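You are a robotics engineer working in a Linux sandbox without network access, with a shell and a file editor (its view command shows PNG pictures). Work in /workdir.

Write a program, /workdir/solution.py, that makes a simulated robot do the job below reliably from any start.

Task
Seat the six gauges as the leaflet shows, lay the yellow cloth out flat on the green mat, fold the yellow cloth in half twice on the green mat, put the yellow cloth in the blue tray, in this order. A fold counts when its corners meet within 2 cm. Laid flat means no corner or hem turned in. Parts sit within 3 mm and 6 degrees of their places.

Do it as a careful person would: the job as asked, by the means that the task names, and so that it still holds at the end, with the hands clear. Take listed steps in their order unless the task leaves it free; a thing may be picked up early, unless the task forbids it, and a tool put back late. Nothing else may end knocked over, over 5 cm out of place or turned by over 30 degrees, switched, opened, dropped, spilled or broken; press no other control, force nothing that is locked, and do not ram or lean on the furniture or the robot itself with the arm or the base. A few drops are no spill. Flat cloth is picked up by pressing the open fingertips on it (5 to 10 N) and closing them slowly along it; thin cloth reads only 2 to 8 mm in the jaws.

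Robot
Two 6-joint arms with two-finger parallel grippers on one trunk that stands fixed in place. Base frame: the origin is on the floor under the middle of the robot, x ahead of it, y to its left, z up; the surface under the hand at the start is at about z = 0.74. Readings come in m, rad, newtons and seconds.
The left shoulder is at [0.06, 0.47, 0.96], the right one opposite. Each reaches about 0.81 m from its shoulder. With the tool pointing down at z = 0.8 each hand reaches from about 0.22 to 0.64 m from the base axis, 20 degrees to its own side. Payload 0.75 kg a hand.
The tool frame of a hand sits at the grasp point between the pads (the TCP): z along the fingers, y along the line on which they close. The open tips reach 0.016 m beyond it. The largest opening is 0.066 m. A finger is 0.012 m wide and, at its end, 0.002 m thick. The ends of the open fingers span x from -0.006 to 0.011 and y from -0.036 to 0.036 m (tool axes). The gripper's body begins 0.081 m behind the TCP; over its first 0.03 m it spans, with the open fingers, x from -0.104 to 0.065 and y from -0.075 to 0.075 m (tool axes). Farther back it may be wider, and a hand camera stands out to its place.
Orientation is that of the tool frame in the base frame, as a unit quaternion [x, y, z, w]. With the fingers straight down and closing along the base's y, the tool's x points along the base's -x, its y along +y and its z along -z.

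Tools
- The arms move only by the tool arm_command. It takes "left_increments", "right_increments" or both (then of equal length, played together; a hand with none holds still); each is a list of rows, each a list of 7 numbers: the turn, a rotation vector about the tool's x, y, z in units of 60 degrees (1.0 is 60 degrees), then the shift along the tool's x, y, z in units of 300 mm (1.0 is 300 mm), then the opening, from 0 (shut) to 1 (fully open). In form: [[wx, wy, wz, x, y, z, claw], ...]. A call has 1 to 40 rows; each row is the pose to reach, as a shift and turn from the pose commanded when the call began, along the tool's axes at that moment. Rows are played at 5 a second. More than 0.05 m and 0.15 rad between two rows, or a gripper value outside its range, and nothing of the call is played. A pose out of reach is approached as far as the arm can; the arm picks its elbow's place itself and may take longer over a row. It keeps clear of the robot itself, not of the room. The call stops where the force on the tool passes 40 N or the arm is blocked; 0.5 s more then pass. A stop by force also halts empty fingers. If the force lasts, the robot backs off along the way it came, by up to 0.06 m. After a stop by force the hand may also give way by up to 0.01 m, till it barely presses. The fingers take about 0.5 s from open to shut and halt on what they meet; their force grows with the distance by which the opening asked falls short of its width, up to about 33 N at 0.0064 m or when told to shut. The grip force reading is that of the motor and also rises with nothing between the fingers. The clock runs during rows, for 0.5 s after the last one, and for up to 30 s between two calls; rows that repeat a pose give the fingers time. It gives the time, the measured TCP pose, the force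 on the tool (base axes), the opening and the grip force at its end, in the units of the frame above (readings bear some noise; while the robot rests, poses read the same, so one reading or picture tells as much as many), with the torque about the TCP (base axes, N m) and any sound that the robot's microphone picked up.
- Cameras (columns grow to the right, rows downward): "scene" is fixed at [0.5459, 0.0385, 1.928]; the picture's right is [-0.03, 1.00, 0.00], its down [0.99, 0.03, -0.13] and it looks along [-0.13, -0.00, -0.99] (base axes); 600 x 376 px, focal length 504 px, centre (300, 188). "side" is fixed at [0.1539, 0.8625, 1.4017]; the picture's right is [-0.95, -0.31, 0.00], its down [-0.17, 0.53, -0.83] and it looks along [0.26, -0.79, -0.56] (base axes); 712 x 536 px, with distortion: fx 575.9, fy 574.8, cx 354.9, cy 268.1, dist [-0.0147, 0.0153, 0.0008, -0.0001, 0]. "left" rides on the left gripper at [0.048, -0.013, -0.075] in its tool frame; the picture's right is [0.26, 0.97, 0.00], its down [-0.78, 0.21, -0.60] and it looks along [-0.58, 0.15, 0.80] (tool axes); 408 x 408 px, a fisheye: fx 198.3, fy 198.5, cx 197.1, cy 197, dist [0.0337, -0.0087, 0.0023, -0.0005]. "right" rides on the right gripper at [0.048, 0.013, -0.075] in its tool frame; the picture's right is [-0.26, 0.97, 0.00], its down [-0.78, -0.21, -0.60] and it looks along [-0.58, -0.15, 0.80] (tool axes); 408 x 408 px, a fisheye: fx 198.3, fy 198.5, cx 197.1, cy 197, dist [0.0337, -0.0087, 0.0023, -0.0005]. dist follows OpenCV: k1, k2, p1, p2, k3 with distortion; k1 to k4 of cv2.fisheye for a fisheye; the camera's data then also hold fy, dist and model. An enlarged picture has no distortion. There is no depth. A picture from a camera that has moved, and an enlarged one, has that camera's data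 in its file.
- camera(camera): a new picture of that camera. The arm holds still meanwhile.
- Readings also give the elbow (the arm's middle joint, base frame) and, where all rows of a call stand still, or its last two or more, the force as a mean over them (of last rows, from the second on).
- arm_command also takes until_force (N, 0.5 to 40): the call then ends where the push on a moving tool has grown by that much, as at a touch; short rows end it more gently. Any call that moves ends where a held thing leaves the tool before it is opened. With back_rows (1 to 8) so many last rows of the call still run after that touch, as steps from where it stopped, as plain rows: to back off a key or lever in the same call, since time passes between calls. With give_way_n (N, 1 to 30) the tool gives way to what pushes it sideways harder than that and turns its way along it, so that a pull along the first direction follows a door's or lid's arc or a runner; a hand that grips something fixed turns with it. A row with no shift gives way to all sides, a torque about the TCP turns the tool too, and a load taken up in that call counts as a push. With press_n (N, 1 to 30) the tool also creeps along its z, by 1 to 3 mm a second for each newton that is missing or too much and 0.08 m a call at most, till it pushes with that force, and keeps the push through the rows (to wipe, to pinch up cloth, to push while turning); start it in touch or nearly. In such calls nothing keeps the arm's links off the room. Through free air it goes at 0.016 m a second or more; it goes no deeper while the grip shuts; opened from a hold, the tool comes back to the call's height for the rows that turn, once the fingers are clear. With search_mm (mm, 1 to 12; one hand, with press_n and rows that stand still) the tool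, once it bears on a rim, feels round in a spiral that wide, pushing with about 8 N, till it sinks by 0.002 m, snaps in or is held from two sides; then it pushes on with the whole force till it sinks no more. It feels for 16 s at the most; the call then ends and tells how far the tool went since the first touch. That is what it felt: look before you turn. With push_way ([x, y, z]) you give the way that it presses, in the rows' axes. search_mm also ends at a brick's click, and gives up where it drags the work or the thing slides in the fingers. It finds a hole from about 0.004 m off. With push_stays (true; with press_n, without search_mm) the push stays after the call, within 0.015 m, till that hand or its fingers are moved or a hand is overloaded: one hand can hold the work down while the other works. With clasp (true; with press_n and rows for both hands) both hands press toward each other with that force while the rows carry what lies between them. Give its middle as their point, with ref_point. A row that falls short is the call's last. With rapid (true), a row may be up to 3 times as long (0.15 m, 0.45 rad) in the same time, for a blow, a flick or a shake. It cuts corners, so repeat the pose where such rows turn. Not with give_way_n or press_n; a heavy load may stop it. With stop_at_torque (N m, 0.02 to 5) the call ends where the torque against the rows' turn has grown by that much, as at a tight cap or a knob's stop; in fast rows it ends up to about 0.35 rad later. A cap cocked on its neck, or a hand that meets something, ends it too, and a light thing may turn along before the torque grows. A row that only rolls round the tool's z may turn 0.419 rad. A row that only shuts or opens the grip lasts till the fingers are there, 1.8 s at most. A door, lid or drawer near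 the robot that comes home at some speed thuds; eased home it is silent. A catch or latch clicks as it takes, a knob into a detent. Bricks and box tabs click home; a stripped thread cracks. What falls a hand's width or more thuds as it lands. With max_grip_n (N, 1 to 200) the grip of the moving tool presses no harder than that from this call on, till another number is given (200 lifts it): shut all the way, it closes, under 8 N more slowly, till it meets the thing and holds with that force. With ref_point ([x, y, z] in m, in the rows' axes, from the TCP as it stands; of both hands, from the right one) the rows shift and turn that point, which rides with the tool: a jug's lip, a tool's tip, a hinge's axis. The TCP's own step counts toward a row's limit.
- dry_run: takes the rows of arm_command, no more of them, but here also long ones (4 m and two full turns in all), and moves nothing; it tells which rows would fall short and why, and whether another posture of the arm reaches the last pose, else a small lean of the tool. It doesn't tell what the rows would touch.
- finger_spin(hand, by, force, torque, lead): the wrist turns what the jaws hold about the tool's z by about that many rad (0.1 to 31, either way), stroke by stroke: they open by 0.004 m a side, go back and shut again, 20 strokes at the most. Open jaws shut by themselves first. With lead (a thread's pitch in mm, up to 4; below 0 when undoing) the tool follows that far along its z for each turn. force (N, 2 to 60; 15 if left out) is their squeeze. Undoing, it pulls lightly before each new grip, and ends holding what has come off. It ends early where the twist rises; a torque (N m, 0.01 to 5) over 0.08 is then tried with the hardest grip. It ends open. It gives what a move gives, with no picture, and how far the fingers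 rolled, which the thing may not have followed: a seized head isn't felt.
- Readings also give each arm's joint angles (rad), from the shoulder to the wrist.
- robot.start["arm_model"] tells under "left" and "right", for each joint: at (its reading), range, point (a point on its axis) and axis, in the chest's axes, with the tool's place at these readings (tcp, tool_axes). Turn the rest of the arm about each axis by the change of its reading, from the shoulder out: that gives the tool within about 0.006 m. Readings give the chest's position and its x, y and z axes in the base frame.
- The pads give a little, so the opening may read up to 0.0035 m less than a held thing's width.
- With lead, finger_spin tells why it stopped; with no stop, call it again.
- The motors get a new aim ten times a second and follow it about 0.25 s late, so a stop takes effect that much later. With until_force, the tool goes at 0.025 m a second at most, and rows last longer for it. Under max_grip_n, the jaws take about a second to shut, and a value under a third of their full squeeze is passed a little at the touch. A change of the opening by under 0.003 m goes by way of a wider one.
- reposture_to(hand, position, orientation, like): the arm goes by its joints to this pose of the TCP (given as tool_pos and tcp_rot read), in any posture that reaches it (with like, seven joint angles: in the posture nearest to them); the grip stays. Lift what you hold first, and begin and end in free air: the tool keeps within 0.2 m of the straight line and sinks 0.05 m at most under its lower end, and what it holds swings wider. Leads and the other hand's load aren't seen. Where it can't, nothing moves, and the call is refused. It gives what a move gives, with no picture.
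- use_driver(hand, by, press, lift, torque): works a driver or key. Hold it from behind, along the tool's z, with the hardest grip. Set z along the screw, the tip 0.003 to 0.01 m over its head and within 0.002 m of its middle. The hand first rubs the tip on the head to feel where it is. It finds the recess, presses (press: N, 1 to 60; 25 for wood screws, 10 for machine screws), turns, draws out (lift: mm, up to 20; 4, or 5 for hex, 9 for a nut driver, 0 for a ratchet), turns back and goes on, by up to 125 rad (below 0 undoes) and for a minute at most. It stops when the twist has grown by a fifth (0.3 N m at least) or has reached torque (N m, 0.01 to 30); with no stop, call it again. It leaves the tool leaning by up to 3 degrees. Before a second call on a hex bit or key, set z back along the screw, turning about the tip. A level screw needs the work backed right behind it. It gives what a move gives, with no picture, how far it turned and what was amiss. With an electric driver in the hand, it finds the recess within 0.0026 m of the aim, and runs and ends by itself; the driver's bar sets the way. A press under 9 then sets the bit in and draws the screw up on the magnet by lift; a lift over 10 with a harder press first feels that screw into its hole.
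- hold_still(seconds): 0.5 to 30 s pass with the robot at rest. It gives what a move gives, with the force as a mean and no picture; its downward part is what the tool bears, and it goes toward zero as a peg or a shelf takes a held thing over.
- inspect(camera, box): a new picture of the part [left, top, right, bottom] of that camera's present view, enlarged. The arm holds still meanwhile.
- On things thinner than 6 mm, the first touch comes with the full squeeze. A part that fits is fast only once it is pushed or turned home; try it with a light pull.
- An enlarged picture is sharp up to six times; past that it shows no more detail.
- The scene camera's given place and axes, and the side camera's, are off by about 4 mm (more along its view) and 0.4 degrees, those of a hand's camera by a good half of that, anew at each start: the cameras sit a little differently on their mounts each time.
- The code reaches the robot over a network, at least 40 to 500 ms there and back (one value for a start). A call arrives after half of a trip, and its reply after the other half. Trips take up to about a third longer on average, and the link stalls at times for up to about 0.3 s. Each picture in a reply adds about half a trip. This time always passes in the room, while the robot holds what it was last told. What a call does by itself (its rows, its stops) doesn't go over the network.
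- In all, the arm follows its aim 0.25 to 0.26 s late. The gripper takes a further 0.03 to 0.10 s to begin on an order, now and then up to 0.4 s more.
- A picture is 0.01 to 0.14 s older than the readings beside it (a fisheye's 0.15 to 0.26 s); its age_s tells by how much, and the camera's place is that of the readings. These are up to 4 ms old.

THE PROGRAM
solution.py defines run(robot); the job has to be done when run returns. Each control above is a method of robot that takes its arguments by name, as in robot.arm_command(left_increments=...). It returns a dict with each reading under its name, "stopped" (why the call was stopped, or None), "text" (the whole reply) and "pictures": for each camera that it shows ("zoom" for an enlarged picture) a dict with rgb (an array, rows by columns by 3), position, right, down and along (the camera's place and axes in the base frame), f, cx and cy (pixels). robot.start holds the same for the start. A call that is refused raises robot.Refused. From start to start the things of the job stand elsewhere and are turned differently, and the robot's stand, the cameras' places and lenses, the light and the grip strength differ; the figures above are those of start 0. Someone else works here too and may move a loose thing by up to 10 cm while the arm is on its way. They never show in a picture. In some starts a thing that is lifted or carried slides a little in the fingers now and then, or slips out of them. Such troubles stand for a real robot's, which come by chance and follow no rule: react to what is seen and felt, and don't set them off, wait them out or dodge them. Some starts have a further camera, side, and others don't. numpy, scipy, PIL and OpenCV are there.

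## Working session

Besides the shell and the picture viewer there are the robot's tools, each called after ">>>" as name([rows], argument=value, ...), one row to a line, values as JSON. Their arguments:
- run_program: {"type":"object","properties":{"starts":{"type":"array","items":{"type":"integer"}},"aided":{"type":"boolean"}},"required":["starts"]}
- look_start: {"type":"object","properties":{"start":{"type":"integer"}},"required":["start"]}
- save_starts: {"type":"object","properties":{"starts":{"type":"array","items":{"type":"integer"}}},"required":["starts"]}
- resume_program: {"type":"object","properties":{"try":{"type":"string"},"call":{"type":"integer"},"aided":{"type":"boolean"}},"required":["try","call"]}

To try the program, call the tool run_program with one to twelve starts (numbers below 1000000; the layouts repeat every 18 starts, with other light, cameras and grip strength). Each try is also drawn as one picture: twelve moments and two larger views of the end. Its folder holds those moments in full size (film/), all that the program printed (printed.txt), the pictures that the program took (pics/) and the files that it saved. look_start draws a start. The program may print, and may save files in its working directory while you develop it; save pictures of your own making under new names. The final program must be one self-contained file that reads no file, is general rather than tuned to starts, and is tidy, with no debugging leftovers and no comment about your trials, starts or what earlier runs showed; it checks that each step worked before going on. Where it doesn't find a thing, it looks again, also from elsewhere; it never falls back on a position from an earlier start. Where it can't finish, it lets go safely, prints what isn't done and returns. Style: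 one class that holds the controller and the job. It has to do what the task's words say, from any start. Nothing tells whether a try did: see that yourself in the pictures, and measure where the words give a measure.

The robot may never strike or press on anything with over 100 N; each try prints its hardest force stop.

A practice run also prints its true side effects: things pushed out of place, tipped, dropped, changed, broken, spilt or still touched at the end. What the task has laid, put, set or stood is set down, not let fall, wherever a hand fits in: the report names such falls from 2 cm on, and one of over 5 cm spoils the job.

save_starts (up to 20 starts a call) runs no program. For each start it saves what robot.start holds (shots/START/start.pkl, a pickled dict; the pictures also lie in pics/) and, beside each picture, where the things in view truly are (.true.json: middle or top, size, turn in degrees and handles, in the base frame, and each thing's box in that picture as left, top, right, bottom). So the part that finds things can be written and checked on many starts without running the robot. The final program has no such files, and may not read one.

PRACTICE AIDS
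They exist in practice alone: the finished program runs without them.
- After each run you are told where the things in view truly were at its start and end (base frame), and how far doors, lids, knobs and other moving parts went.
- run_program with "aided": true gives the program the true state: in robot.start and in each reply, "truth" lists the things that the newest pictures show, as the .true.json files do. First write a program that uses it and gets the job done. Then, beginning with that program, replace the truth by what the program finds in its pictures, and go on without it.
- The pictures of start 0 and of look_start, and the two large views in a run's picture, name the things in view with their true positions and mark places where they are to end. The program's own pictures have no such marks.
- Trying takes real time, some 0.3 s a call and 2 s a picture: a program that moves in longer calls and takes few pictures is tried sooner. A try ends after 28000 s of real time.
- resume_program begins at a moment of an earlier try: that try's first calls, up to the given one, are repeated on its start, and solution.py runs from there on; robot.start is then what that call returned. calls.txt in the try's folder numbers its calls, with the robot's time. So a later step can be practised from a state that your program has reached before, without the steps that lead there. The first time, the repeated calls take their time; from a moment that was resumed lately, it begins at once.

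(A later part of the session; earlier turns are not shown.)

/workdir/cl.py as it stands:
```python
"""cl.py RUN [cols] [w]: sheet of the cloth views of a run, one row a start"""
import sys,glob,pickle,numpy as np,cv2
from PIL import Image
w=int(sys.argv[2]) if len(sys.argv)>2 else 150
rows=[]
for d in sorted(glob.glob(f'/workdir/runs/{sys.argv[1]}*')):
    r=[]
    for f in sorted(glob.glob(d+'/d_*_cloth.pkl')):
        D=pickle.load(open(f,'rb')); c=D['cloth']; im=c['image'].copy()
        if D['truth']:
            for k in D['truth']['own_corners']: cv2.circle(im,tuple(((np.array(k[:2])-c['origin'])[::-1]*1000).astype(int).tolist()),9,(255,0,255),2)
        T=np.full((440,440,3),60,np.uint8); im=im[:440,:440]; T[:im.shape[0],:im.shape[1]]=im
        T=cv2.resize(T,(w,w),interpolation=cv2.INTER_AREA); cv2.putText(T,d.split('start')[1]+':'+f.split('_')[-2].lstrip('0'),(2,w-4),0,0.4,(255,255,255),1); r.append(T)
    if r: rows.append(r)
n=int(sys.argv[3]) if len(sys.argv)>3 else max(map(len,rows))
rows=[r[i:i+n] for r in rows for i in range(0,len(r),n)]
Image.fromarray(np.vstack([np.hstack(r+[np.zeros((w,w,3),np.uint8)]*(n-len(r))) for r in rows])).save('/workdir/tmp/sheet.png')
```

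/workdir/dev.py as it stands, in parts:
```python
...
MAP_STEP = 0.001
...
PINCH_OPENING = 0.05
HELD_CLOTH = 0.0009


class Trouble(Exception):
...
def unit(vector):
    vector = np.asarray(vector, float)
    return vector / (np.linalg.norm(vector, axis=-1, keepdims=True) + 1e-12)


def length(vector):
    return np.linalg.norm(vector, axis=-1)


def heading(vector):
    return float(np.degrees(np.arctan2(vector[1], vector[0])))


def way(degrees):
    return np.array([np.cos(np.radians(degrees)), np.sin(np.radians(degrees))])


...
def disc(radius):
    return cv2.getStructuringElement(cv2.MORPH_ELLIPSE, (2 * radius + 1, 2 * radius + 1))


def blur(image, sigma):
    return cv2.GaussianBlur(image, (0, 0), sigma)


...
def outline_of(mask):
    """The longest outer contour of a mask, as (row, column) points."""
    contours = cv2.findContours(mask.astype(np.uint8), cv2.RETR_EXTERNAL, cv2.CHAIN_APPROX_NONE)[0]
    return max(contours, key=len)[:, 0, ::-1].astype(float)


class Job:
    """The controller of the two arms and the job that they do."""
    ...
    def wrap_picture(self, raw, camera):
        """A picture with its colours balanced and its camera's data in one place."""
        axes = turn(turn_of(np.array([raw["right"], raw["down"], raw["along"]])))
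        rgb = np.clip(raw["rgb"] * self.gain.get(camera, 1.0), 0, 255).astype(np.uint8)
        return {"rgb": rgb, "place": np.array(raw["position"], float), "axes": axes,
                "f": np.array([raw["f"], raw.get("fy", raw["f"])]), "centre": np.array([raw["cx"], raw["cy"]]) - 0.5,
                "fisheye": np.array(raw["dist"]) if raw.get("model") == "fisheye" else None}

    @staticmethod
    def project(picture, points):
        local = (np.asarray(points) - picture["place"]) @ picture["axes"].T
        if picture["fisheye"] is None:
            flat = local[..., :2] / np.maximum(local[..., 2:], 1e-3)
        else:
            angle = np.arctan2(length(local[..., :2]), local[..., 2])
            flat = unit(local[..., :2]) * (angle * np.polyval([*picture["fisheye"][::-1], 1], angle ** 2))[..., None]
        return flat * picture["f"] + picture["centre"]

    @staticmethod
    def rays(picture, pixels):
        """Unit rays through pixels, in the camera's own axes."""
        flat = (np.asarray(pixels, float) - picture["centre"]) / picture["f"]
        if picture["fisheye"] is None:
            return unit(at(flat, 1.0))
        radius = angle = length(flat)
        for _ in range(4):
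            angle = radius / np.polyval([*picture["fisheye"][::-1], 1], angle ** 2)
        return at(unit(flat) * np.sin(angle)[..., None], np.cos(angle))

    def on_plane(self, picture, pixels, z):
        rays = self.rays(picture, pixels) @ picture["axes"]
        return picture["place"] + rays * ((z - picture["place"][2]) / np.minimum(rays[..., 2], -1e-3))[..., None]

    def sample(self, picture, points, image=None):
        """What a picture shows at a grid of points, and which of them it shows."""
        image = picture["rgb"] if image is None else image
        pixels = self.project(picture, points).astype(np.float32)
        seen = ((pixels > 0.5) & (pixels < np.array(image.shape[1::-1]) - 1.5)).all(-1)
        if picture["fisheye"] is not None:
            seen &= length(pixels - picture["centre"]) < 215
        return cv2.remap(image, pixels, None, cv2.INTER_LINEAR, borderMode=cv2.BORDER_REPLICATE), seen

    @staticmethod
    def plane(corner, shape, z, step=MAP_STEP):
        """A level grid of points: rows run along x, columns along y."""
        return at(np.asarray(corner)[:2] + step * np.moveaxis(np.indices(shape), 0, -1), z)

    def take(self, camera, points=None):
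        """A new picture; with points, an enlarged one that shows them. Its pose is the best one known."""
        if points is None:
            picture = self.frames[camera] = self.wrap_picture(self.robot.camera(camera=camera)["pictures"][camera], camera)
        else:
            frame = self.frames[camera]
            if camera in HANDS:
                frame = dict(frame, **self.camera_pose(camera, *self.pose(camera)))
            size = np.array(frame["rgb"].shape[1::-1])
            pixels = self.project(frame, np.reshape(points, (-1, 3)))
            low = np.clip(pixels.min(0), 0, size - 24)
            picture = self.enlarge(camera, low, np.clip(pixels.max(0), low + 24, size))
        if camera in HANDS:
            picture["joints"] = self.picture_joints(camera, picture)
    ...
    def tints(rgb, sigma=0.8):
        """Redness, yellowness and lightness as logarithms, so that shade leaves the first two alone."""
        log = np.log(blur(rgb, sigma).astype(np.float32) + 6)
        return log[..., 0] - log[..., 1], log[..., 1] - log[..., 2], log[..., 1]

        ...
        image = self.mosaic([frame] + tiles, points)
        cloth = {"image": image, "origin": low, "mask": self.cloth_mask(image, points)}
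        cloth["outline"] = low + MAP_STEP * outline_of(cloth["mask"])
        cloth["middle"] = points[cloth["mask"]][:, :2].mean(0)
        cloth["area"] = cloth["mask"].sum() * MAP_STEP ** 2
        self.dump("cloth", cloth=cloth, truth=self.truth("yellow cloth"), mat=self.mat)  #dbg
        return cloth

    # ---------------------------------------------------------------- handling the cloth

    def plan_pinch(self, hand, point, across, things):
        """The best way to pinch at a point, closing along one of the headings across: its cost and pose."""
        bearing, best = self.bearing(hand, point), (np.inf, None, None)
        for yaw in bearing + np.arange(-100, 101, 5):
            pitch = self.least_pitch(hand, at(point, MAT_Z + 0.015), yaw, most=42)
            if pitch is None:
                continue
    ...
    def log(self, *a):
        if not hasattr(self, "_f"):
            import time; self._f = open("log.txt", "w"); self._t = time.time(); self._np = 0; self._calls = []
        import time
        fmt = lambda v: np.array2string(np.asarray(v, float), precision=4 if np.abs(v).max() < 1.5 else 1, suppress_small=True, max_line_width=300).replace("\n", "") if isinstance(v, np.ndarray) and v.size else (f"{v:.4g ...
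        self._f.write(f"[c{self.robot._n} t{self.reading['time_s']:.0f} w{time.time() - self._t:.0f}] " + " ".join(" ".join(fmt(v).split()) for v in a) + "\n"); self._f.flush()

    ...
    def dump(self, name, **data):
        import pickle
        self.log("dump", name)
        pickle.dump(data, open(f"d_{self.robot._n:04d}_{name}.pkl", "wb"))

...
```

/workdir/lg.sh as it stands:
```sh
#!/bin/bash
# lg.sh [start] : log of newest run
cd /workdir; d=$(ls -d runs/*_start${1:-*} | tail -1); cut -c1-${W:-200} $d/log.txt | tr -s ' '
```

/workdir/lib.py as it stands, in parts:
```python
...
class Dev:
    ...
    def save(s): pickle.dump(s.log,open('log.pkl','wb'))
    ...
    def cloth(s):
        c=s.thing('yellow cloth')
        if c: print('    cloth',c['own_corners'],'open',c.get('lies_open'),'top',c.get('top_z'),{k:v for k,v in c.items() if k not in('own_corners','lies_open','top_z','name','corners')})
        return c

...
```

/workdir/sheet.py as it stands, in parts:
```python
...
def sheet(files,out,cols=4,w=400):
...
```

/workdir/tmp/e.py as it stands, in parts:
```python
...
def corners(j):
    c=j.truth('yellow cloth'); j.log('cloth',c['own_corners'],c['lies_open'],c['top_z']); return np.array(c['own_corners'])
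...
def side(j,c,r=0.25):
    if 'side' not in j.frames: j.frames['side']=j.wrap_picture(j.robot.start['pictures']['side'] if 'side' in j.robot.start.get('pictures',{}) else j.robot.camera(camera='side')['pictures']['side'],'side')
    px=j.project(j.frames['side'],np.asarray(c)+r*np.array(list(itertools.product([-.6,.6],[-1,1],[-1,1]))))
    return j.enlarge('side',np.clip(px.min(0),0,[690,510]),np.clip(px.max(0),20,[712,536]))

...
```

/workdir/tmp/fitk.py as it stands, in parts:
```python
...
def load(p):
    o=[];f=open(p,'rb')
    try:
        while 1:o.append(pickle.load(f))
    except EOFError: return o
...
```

```bash
cd /workdir; for s in 1 2 4 5; do echo == $s; W=190 ./lg.sh $s | grep -E "LAY|ONE|TWO|TROUB|PINCH (left|right) 0 |stopped|reach" | cut -d' ' -f1,4-; done; python3 cl.py 019 170
```

```text
== 1
[c21 ONE right 3 1.599
[c29 mv 23 r:[0.433,0.115,1.135] e[-9.9,293.7,354.1] F[3,1,6] w3.6 g33.2 right hand out of reach, approached as far as the arm can: row 2 (row 2: the arm can't take that pose from t
[c34 ONE left None 3.049
[c47 ONE right 0 1.639
[c57 mv 23 r:[0.435,0.117,1.119] e[-6.7,294.6,338.3] F[-10,-8,2] w1.8 g31.6 right hand out of reach, approached as far as the arm can: row 3 (row 3: the arm can't take that pose f
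[c62 ONE left 1 4.721
[c75 ONE left 1 3.871
[c80 mv 3 l:[0.429,0.187,0.759] e[-0.4,1.2,-5.4] F[1,-1,1] w1.8 g0.9 stopped in row 3 (left hand): the force on the tool passed its limit at 40 N (the readings are from after the 
[c89 ONE left 1 2.931
[c94 mv 3 l:[0.432,0.165,0.759] e[-2.1,0.6,-4.9] F[4,-5,3] w38.9 g1.5 stopped in row 1 (left hand): the force on the tool passed its limit at 40 N (the readings are from after the
[c103 ONE left 1 3.513
[c117 TWO 1 2 [47, 44]
[c143 LAY far False start 0.19 pace 0.048 shape 1 slack 0 span 0.2793 -96.26 22.57
[c150 TWO 0 3 [48, -48]
[c175 LAY far True start 0.19 pace 0.035 shape 2 slack 0 span 0.2685 -82.41 68.4
[c183 TWO 1 2 [-47, 43]
[c206 LAY far False start 0.19 pace 0.048 shape 0 slack 0 span 0.28 -103.3 84.46
[c213 ONE left 0 41.22
== 2
[c23 ONE right 3 4.241
[c38 ONE right 1 2.504
[c53 ONE right 0 1.918
[c67 ONE right 2 1.024
[c81 ONE right 0 2.506
[c94 TWO 2 3 [46, 47]
[c116 LAY far False start 0.16 pace 0.048 shape 1 slack 0 span 0.2564 -63.17 50.4
[c123 ONE left 1 1.23
[c131 mv 21 l:[0.36,-0.158,1.138] e[-32.5,-173.6,356.5] F[-2,-4,7] w2.0 g33.5 left hand out of reach, approached as far as the arm can: row 2 (row 2: the arm can't take that pose 
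[c136 ONE right 1 1.174
[c150 ONE right 1 1.981
[c164 ONE left None 3.367
[c174 mv 21 l:[0.358,-0.158,1.116] e[-31.0,-174.0,335.0] F[-3,9,5] w2.3 g12.1 left hand out of reach, approached as far as the arm can: row 3 (row 3: the arm can't take that pose 
[c179 ONE right 3 1.096
[c186 mv 3 r:[0.389,-0.035,0.76] e[0.3,-2.6,-3.7] F[0,0,2] w16.5 g0.0 stopped in row 2 (right hand): the held thing left the tool; the commanded pose is now the measured one
== 4
[c22 ONE right 3 0.9661
[c36 ONE left 1 2.831
[c44 mv 20 l:[0.471,-0.107,1.106] e[-23.1,-224.2,325.0] F[-16,11,3] w1.9 g27.9 left hand out of reach, approached as far as the arm can: row 4 (row 4: the arm can't take that pose 
[c49 ONE right 2 3.206
[c62 ONE left 0 21.79
[c72 mv 20 l:[0.477,-0.102,1.073] e[-17.1,-219.8,292.2] F[0,0,2] w2.4 g27.9 left hand out of reach, approached as far as the arm can: row 5 (row 5: the arm can't take that pose fr
[c77 ONE right 1 4.336
[c86 mv 23 r:[0.503,0.08,1.102] e[9.4,313.4,321.3] F[-3,-5,3] w2.0 g27.7 right hand out of reach, approached as far as the arm can: row 4 (row 4: the arm can't take that pose from
[c91 ONE left None 5.086
[c106 ONE right 2 4.382
[c121 ONE left 0 2.168
[c135 ONE left 0 3.344
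[c149 ONE left 0 3.074
[c162 ONE left 0 2.958
== 5
[c21 ONE right 0 3.695
[c30 mv 23 r:[0.381,0.155,1.113] e[-10.8,282.6,331.9] F[-10,-11,1] w2.2 g33.0 right hand out of reach, approached as far as the arm can: row 3 (row 3: the arm can't take that pose f
[c35 ONE left 2 3.551
[c41 mv 3 l:[0.376,0.104,0.76] e[-2.5,-0.7,-4.3] F[2,-2,-2] w16.2 g0.1 stopped in row 2 (left hand): the held thing left the tool; the commanded pose is now the measured one
[c50 ONE left None 4.446
[c63 ONE right 2 2.884
[c73 mv 23 r:[0.391,0.159,1.092] e[-0.6,287.2,311.2] F[-4,-6,5] w1.9 g32.9 right hand out of reach, approached as far as the arm can: row 5 (row 5: the arm can't take that pose fr
[c75 mv 3 r:[0.394,0.158,1.092] e[2.7,-1.3,-60.3] F[4,6,-6] w32.9 g0.1 right hand out of reach, approached as far as the arm can: row 1 (row 1: the arm can't take that pose from t
[c76 mv 18 r:[0.393,0.15,1.106] e[243.3,369.7,45.9] F[11,15,-11] w32.9 g0.1 right hand out of reach, approached as far as the arm can: row 2 (row 2: the arm can't take that pose f
[c78 ONE left None 2.346
[c85 mv 26 l:[0.411,0.012,1.186] e[6.5,70.3,8.1] F[8,5,10] w2.4 g9.4 left hand out of reach, approached as far as the arm can: row 22 (row 22: the arm would meet the other arm; sh
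[c86 mv 21 l:[0.41,0.011,1.186] e[16.7,-208.0,405.3] F[7,6,10] w2.4 g9.4 left hand out of reach, approached as far as the arm can: row 1 (row 1: the arm would meet the other arm; 
[c89 mv 18 l:[0.327,0.142,1.106] e[177.2,-78.3,46.4] F[11,-13,6] w33.5 g0.0 r:[0.34,-0.07,1.075] e[189.5,150.2,15.3] F[8,14,1] w32.9 g0.0 right hand out of reach, approached as fa
[c90 TROUBLE the yellow cloth is not in view
[c92 mv 3 l:[0.324,0.146,1.168] e[-3.2,4.8,2.1] F[-10,12,-15] w33.5 g0.1 r:[0.336,-0.073,1.12] e[-3.6,-2.9,-15.5] F[0,-1,-11] w32.9 g0.1 right hand out of reach, approached as far
[c93 mv 11 l:[0.31,0.213,1.081] e[160.1,-7.3,20.6] F[11,-12,8] w33.5 g0.0 r:[0.315,-0.171,1.084] e[164.7,48.6,24.0] F[11,14,6] w32.9 g0.0 right hand out of reach, approached as fa
[c95 ONE right None 0.7745
[c96 mv 12 r:[0.282,-0.068,0.953] e[13.5,-47.9,162.1] F[-8,-17,-3] w45.9 g0.1 right hand out of reach, approached as far as the arm can: row 6 (row 6: joint 4 at its end (1 is at 
[c103 mv 24 r:[0.272,-0.016,0.871] e[-101.1,-150.0,-303.0] F[-1,-3,-9] w1.6 g21.2 right hand out of reach, approached as far as the arm can: row 4 (row 4: joint 4 at its end (1 is
[c104 mv 30 r:[0.379,0.149,1.089] e[-14.5,277.1,308.2] F[-11,-21,-3] w1.6 g21.3 right hand out of reach, approached as far as the arm can: row 11 (row 11: joint 4 at its end (1 is
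[c107 mv 16 l:[0.307,0.219,1.08] e[157.1,-0.9,19.6] F[11,-11,7] w33.5 g0.0 r:[0.377,0.134,1.138] e[226.7,353.6,77.6] F[9,19,0] w32.7 g0.1 right hand out of reach, approached as fa
[c109 ONE left 2 4.038
[c110 mv 17 l:[0.35,0.206,1.042] e[-11.3,84.4,248.1] F[11,-9,4] w41.3 g0.0 stopped in row 7 (left hand): the force on the tool passed its limit at 41 N (the readings are from afte
[c112 mv 26 l:[0.369,0.186,0.979] e[7.9,64.5,214.6] F[-3,2,-6] w41.3 g0.1 stopped in row 11 (left hand): the force on the tool passed its limit at 40 N (the readings are from afte
[c115 PINCH left 0 24
[c118 mv 15 l:[0.353,0.199,1.06] e[202.9,-21.4,-0.0] F[13,-10,6] w32.9 g0.0 r:[0.369,0.08,1.077] e[219.1,300.5,16.7] F[11,22,2] w32.7 g0.0 right hand out of reach, approached as f
[c120 ONE left None 1.991
[c127 mv 24 l:[0.422,0.002,1.185] e[18.1,60.4,6.9] F[7,-9,4] w3.0 g30.9 left hand out of reach, approached as far as the arm can: row 21 (row 21: the arm would meet the other arm;
[c128 mv 21 l:[0.429,-0.002,1.172] e[37.4,-220.6,391.1] F[13,-13,12] w3.0 g31.4 left hand out of reach, approached as far as the arm can: row 4 (row 4: the arm would meet the othe
[c130 mv 3 l:[0.433,-0.004,1.201] e[3.8,-1.2,-31.3] F[13,-15,13] w34.3 g0.1 stopped in row 3 (left hand): the force on the tool passed its limit at 40 N (the readings are from aft
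[c131 mv 15 l:[0.403,0.049,1.178] e[253.2,-171.4,118.2] F[14,-16,10] w34.6 g0.1 r:[0.384,0.019,1.103] e[234.4,239.3,43.5] F[13,19,4] w32.7 g0.1 right hand out of reach, approached
[c132 TROUBLE the yellow cloth is not in view
[c135 mv 13 l:[0.368,0.098,1.219] e[218.4,-121.9,158.7] F[12,-16,13] w32.9 g0.0 r:[0.375,0.005,1.154] e[225.5,224.6,93.6] F[12,20,9] w32.7 g0.0 right hand out of reach, approached
[c136 TROUBLE the yellow cloth is not in view
[c139 mv 13 l:[0.34,0.141,1.253] e[189.7,-79.4,192.9] F[10,-14,18] w32.9 g0.0 r:[0.368,-0.01,1.201] e[217.9,209.8,141.2] F[10,17,8] w32.7 g0.0 right hand out of reach, approached 
```

View /workdir/tmp/sheet.png

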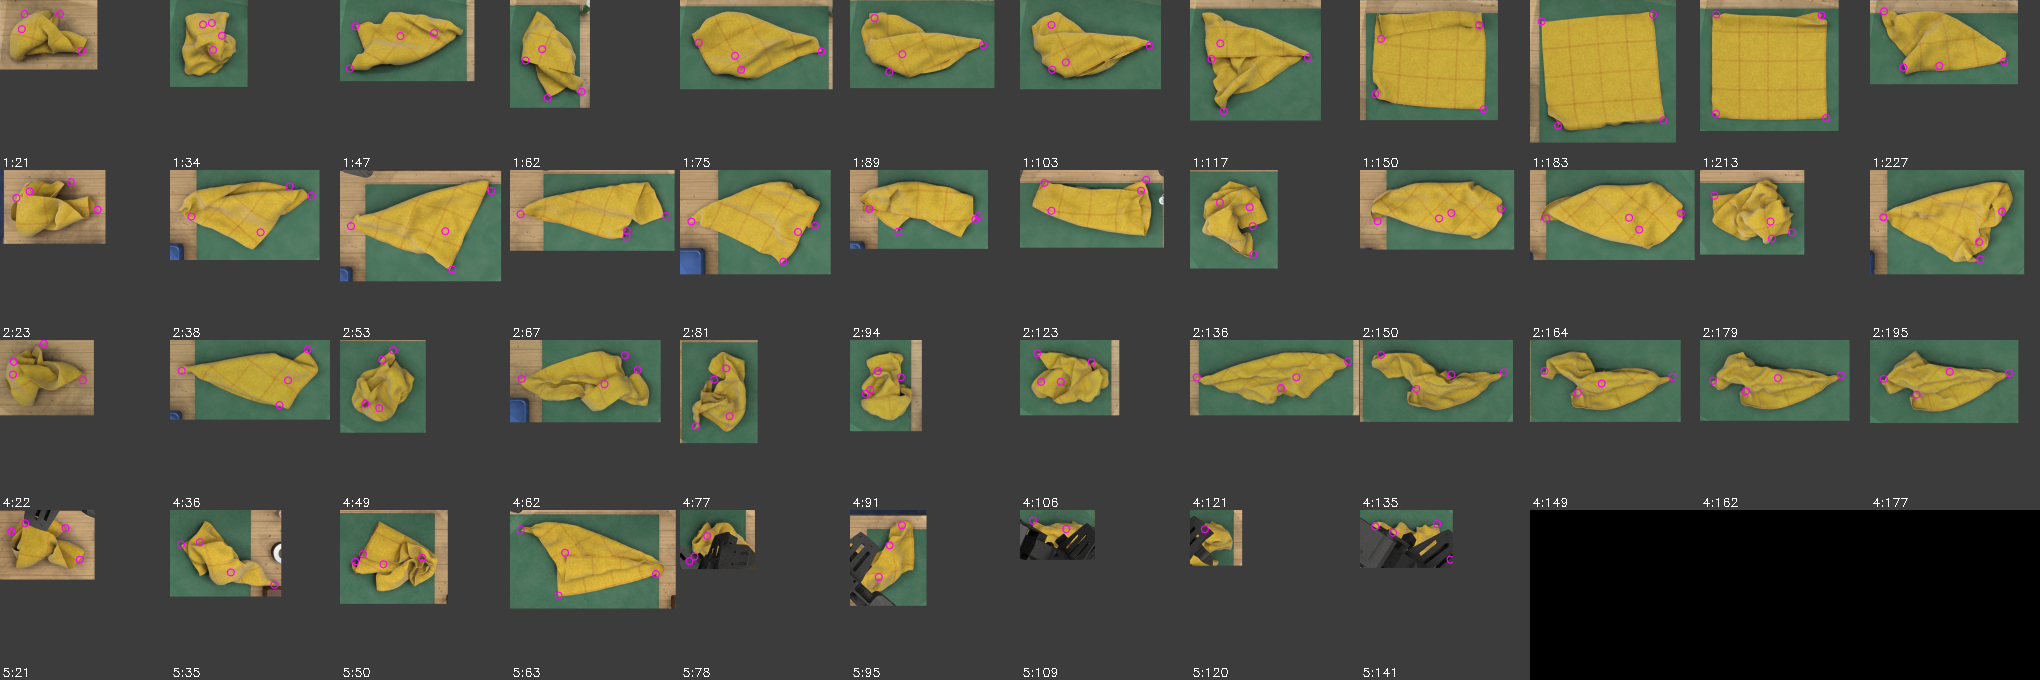

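```bash
cd /workdir && for s in 1 2 4 5; do tail -1 runs/019_start$s/log.txt | cut -c1-40; stat -c %y runs/019_start$s/log.txt runs/019_start$s/solution.py; done; grep -h "c29 " runs/019_start1/log.txt | cut -c90-700;  grep -h "c96 " runs/019_start5/log.txt | cut -c90-500; grep -h "c85 " runs/019_start5/log.txt | cut -c90-500; sed -n '/c131 /,/c150 /p' runs/019_start1/log.txt | cut -c1-60; nproc; uptime
```

```text
[c227 t463 w755] STATE end
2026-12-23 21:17:56.746759972 +0000
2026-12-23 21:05:20.664990927 +0000
[c195 t390 w660] STATE end
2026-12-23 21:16:21.290756483 +0000
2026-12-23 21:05:19.741620122 +0000
[c177 t351 w540] STATE end
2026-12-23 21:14:20.526752069 +0000
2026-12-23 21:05:19.820787038 +0000
[c141 t247 w424] STATE end
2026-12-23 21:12:24.878747842 +0000
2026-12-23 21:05:19.590738301 +0000
and out of reach, approached as far as the arm can: row 2 (row 2: the arm can't take that pose from this posture; short by 0.006 m and 0.0 rad)
right hand out of reach, approached as far as the arm can: row 6 (row 6: joint 4 at its end (1 is at the shoulder); short by 0.01 m and 0.052 rad)
 out of reach, approached as far as the arm can: row 22 (row 22: the arm would meet the other arm; short by 0.025 m and 0.087 rad)
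[c131 t279 w460] mv 3 r:[0.562,-0.037,0.764] e[-2.8,7.7,2.1]
[c132 t281 w465] mv 4 r:[0.558,-0.043,0.776] e[-6.3,1.6,-10.
[c132 t281 w465] PINCH right 0.0018 15.3
[c133 t284 w474] mv 12 l:[0.526,0.124,1.077] e[2.5,-0.1,3.5]
[c134 t285 w476] mv 2 l:[0.525,0.129,1.079] e[1.0,0.1,5.4] F
[c135 t286 w479] mv 2 l:[0.525,0.134,1.074] e[1.0,0.1,0.0] F
[c136 t287 w481] mv 2 l:[0.525,0.139,1.074] e[1.0,-0.0,-0.3]
[c137 t288 w483] mv 2 l:[0.525,0.144,1.075] e[1.2,0.1,0.7] F
[c138 t290 w485] mv 2 l:[0.525,0.148,1.075] e[1.0,0.1,0.2] F
[c139 t291 w487] mv 2 l:[0.525,0.153,1.074] e[1.2,-0.7,-0.7]
[c140 t292 w489] mv 2 l:[0.525,0.158,1.079] e[0.5,-0.5,4.8] 
[c141 t293 w491] mv 2 l:[0.524,0.161,1.076] e[-0.1,-1.6,0.9]
[c142 t294 w494] mv 2 l:[0.524,0.164,1.074] e[-0.8,-4.2,-0.7
[c143 t295 w496] mv 2 l:[0.521,0.166,1.074] e[-3.2,-7.2,-1.1
[c143 t295 w496] LAY far False start 0.19 pace 0.048 shape 1
[c144 t298 w501] mv 9 l:[0.664,0.144,1.066] e[1.4,-1.1,-1.8]
[c145 t302 w512] mv 18 l:[0.348,0.135,0.771] e[-2.7,-2.8,2.8
[c146 t304 w515] mv 2 l:[0.347,0.139,0.769] e[-3.9,0.9,0.9] 
[c147 t305 w516] mv 3 l:[0.349,0.137,0.828] e[-1.4,-0.4,-0.4
[c148 t309 w518] mv 15 l:[0.149,0.218,1.061] e[-0.6,-2.1,0.6
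[c150 t309 w520] dump cloth
2
 21:18:39 up  1:32,  0 users,  load average: 0.00, 0.04, 0.03
```

```bash
cd /workdir && cat > cv.py <<'E'
"""cv.py scale files...: cloth views"""
import sys,pickle,numpy as np,cv2
from PIL import Image
sc=float(sys.argv[1]); r=[]
for f in sys.argv[2:]:
    D=pickle.load(open(f,'rb')); c=D['cloth']; im=cv2.resize(c['image'],None,fx=sc,fy=sc,interpolation=cv2.INTER_CUBIC if sc>1 else cv2.INTER_AREA)
    if D['truth']:
        for k in D['truth']['own_corners']: cv2.circle(im,tuple(((np.array(k[:2])-c['origin'])[::-1]*1000*sc).astype(int).tolist()),3,(255,0,255),1)
    r.append(im)
H=max(i.shape[0] for i in r)
Image.fromarray(np.hstack([np.pad(i,((0,H-i.shape[0]),(0,3),(0,0))) for i in r])).save('/workdir/tmp/sheet.png')
E
python3 cv.py 1.3 runs/019_start1/d_0{150,183,213}_cloth.pkl; sed -n '/c183 /,/c213 /p' runs/019_start1/log.txt | grep -E "PINCH|TWO|cloth \[" | cut -c1-200
```

```text
[c183 t372 w623] cloth [[ 0.635 0.142 0.744] [ 0.361 0.115 0.755] [ 0.379 -0.173 0.749] [ 0.649 -0.131 0.75 ]] 0.95 area 0.9304 seen [0, 1, 2]
[c183 t372 w624] TWO 1 2 [-47, 43]
[c189 t384 w636] PINCH left 0.0018 32.5
[c195 t399 w664] PINCH right 0.0016 33.4
```

View /workdir/tmp/sheet.png

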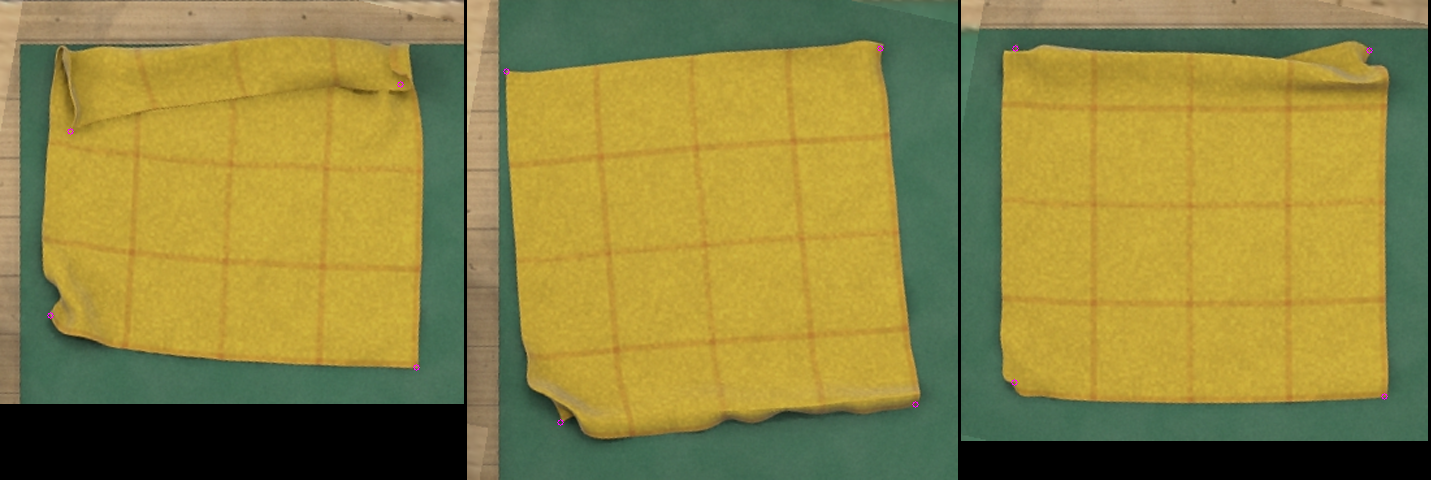

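```bash
cd /workdir && cat > tmp/red.py <<'E'
import sys,pickle,numpy as np,cv2
from PIL import Image
r=[];q=[]
for f in sys.argv[1:]:
    D=pickle.load(open(f,'rb')); c=D['cloth']; im=c['image']
    l=np.log(cv2.GaussianBlur(im.astype(np.float32),(0,0),0.8)+6); red=l[...,0]-l[...,1]
    med=np.median(red[c['mask']]); g=np.clip(128+(red-med)*700,0,255).astype(np.uint8)
    r.append(im); q.append(np.dstack([g]*3))
H=max(i.shape[0] for i in r)
Image.fromarray(cv2.resize(np.vstack([np.hstack([np.pad(i,((0,H-i.shape[0]),(0,3),(0,0))) for i in x]) for x in (r,q)]),None,fx=1.25,fy=1.25,interpolation=cv2.INTER_CUBIC)).save('/workdir/tmp/sheet.png')
E
python3 tmp/red.py runs/019_start1/d_0117_cloth.pkl runs/019_start2/d_0081_cloth.pkl runs/019_start4/d_0036_cloth.pkl runs/019_start5/d_0063_cloth.pkl; for s in 1 2 4 5; do python3 -c "
import json;d=json.load(open('shots/$s/pics/000_scene.json'));print(d['f'],d['position'][2],(d['position'][2]-.74)/d['f']/6*1000)"; done
```

```text
394.8 1.9346 0.504305977710233
370.7 1.8766 0.5110151964751372
371.7 1.8937 0.517307864765492
400.7 1.8815 0.4747941103069628
```

View /workdir/tmp/sheet.png

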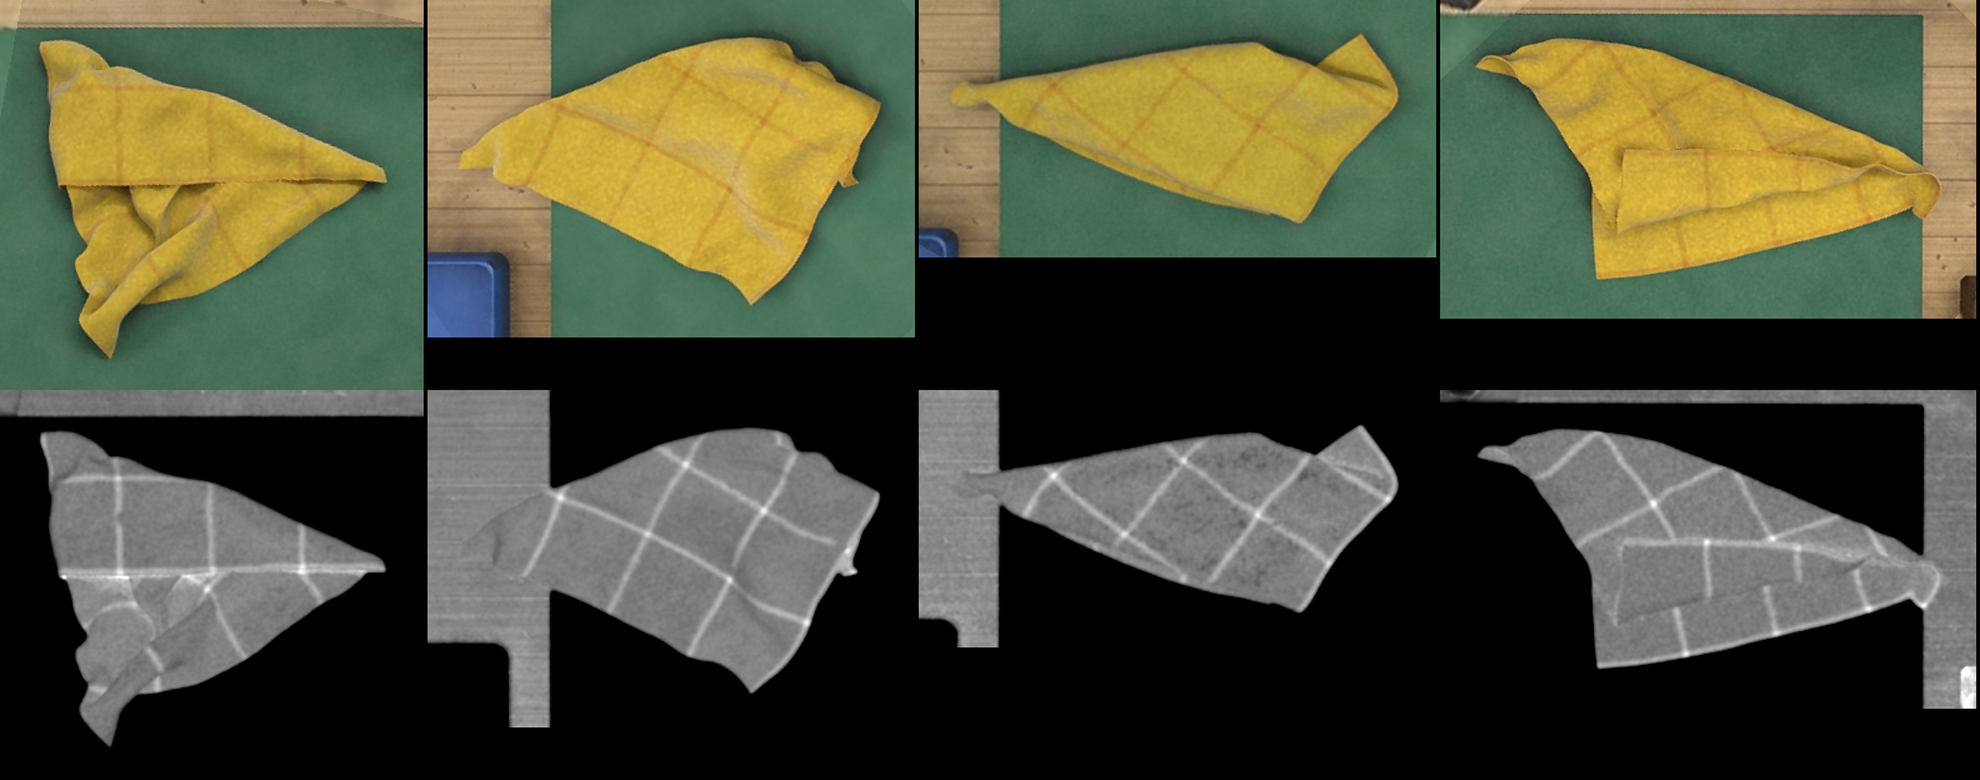

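```bash
cd /workdir && python3 - <<'E'
s=open('src/p5_cloth.py').read()
a=s.index('    # ---------------------------------------------------------------- handling the cloth')
s=s[:a]+'''    @staticmethod
    def smooth_outline(mask):
        """A mask's outline in cells, anticlockwise and evenly spaced."""
        outline = ndimage.gaussian_filter1d(outline_of(mask), 1.0, axis=0, mode="wrap")
        if (outline[:, 0] * np.roll(outline[:, 1], -1) - outline[:, 1] * np.roll(outline[:, 0], -1)).sum() < 0:
            outline = outline[::-1]
        outline = np.vstack([outline, outline[:1]])
        run = np.r_[0, np.cumsum(length(np.diff(outline, axis=0)))]
        return np.stack([np.interp(np.arange(0, run[-1] - 0.5), run, column) for column in outline.T], 1)

    def find_tips(self, cloth):
        """The points of the cloth's outline, each with the odds that it is one of the cloth's own corners."""
        outline = self.smooth_outline(cloth["mask"])
        red, _, light = self.tints(cloth["image"], 1.0)
        inside = cv2.erode(cloth["mask"].astype(np.uint8), disc(6)) > 0
        stripes = np.clip(red - np.median(red[cloth["mask"]]) - 0.03, 0, 0.05) / 0.05
        creases = length(np.stack(np.gradient(blur(light, 1.0)), -1))

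        def bend(reach):
            ahead, behind = np.roll(outline, -reach, 0) - outline, outline - np.roll(outline, reach, 0)
            return np.degrees(np.arctan2(behind[:, 0] * ahead[:, 1] - behind[:, 1] * ahead[:, 0], (ahead * behind).sum(1)))

        bends = {reach: bend(reach) for reach in (5, 12, 25, 45)}
        peak = bends[5] + bends[12] + bends[25]
        cells = np.moveaxis(np.indices(inside.shape), 0, -1)
        tips = []
        for index in np.flatnonzero((peak == ndimage.maximum_filter1d(peak, 41, mode="wrap")) & (peak > 70)):
            tip = outline[index]
            sides = [outline[(index + sign * np.arange(4, 41)) % len(outline)] - tip for sign in (1, -1)]
            ways = [unit(side[20] - side[0]) for side in sides]
            inward = heading(ways[0]) + (heading(ways[1]) - heading(ways[0])) % 360 / 2
            along = (cells - tip) @ np.array([way(inward - 45), way(inward + 45)]).T
            cell = inside & (along.max(-1) < 58) & (along.min(-1) > -10)
            near = cell & (along.max(-1) < 40)
            crooked = sum(np.std(side @ [-straight[1], straight[0]]) for side, straight in zip(sides, ways))
            features = [min(bends[5][index], 75) / 30, abs(bends[12][index] - 88) / 30, max(0, 85 - bends[25][index]) / 30,
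                        max(0, bends[25][index] - 95) / 30, np.log(crooked + 0.5),
                        np.sqrt(stripes[cell].mean()) * 5 if cell.any() else 1,
                        np.log(creases[near].mean() * 100 + 0.3) if near.any() else 1, 1.0]
            tips.append({"at": cloth["origin"] + MAP_STEP * tip, "inward": inward, "sharp": bends[25][index] > 60,
                         "features": features,  #dbg
                         "odds": float(np.dot(features, CORNER_WEIGHTS))})
        return tips

'''+s[a:]
s=s.replace("HELD_CLOTH = 0.0009\n","HELD_CLOTH = 0.0009\nCORNER_WEIGHTS = [1, -1, -1, -1, -1, -1, -1, 0]\n")
open('src/p5_cloth.py','w').write(s)
E
cat > fitc.py <<'E'
import sys,glob,pickle,os; sys.path.insert(0,'/workdir')
from dev import *
j=Job.__new__(Job); X=[];Y=[];I=[]
for f in sorted(glob.glob('runs/*/d_*_cloth.pkl')):
    D=pickle.load(open(f,'rb'))
    if not D['truth'] or '019_start5' in f and int(f.split('_')[-2])>70: continue
    k=np.array(D['truth']['own_corners'])
    for t in j.find_tips(D['cloth']):
        d=length(k[:,:2]-t['at']).min()
        if d<0.012 or d>0.03: X.append(t['features']); Y.append(d<0.012); I.append((f,t['at'],D['truth']['lies_open']))
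X=np.array(X);Y=np.array(Y,float)
w=optimize.minimize(lambda w:(np.logaddexp(0,X@w)-Y*(X@w)).sum()+0.15*(w[:-1]**2).sum(),np.zeros(X.shape[1])).x
p=1/(1+np.exp(-X@w)); print(len(Y),Y.sum(),w.round(2).tolist(),'loss',(np.logaddexp(0,X@w)-Y*(X@w)).mean().round(3))
for lo,hi in((0,.05),(.05,.2),(.2,.4),(.4,.6),(.6,.8),(.8,.9),(.9,1)): s=(p>=lo)&(p<hi); print(lo,hi,s.sum(),Y[s].sum())
pickle.dump((X,Y,I,p),open('tmp/fitc.pkl','wb'))
E
python3 build.py && python3 fitc.py
```

```text
235 78.0 [1.43, -0.39, -0.62, 0.6, 0.1, -0.69, -0.12, -1.7] loss 0.432
0 0.05 47 3.0
0.05 0.2 65 5.0
0.2 0.4 32 9.0
0.4 0.6 33 17.0
0.6 0.8 39 28.0
0.8 0.9 19 16.0
0.9 1 0 0.0
```

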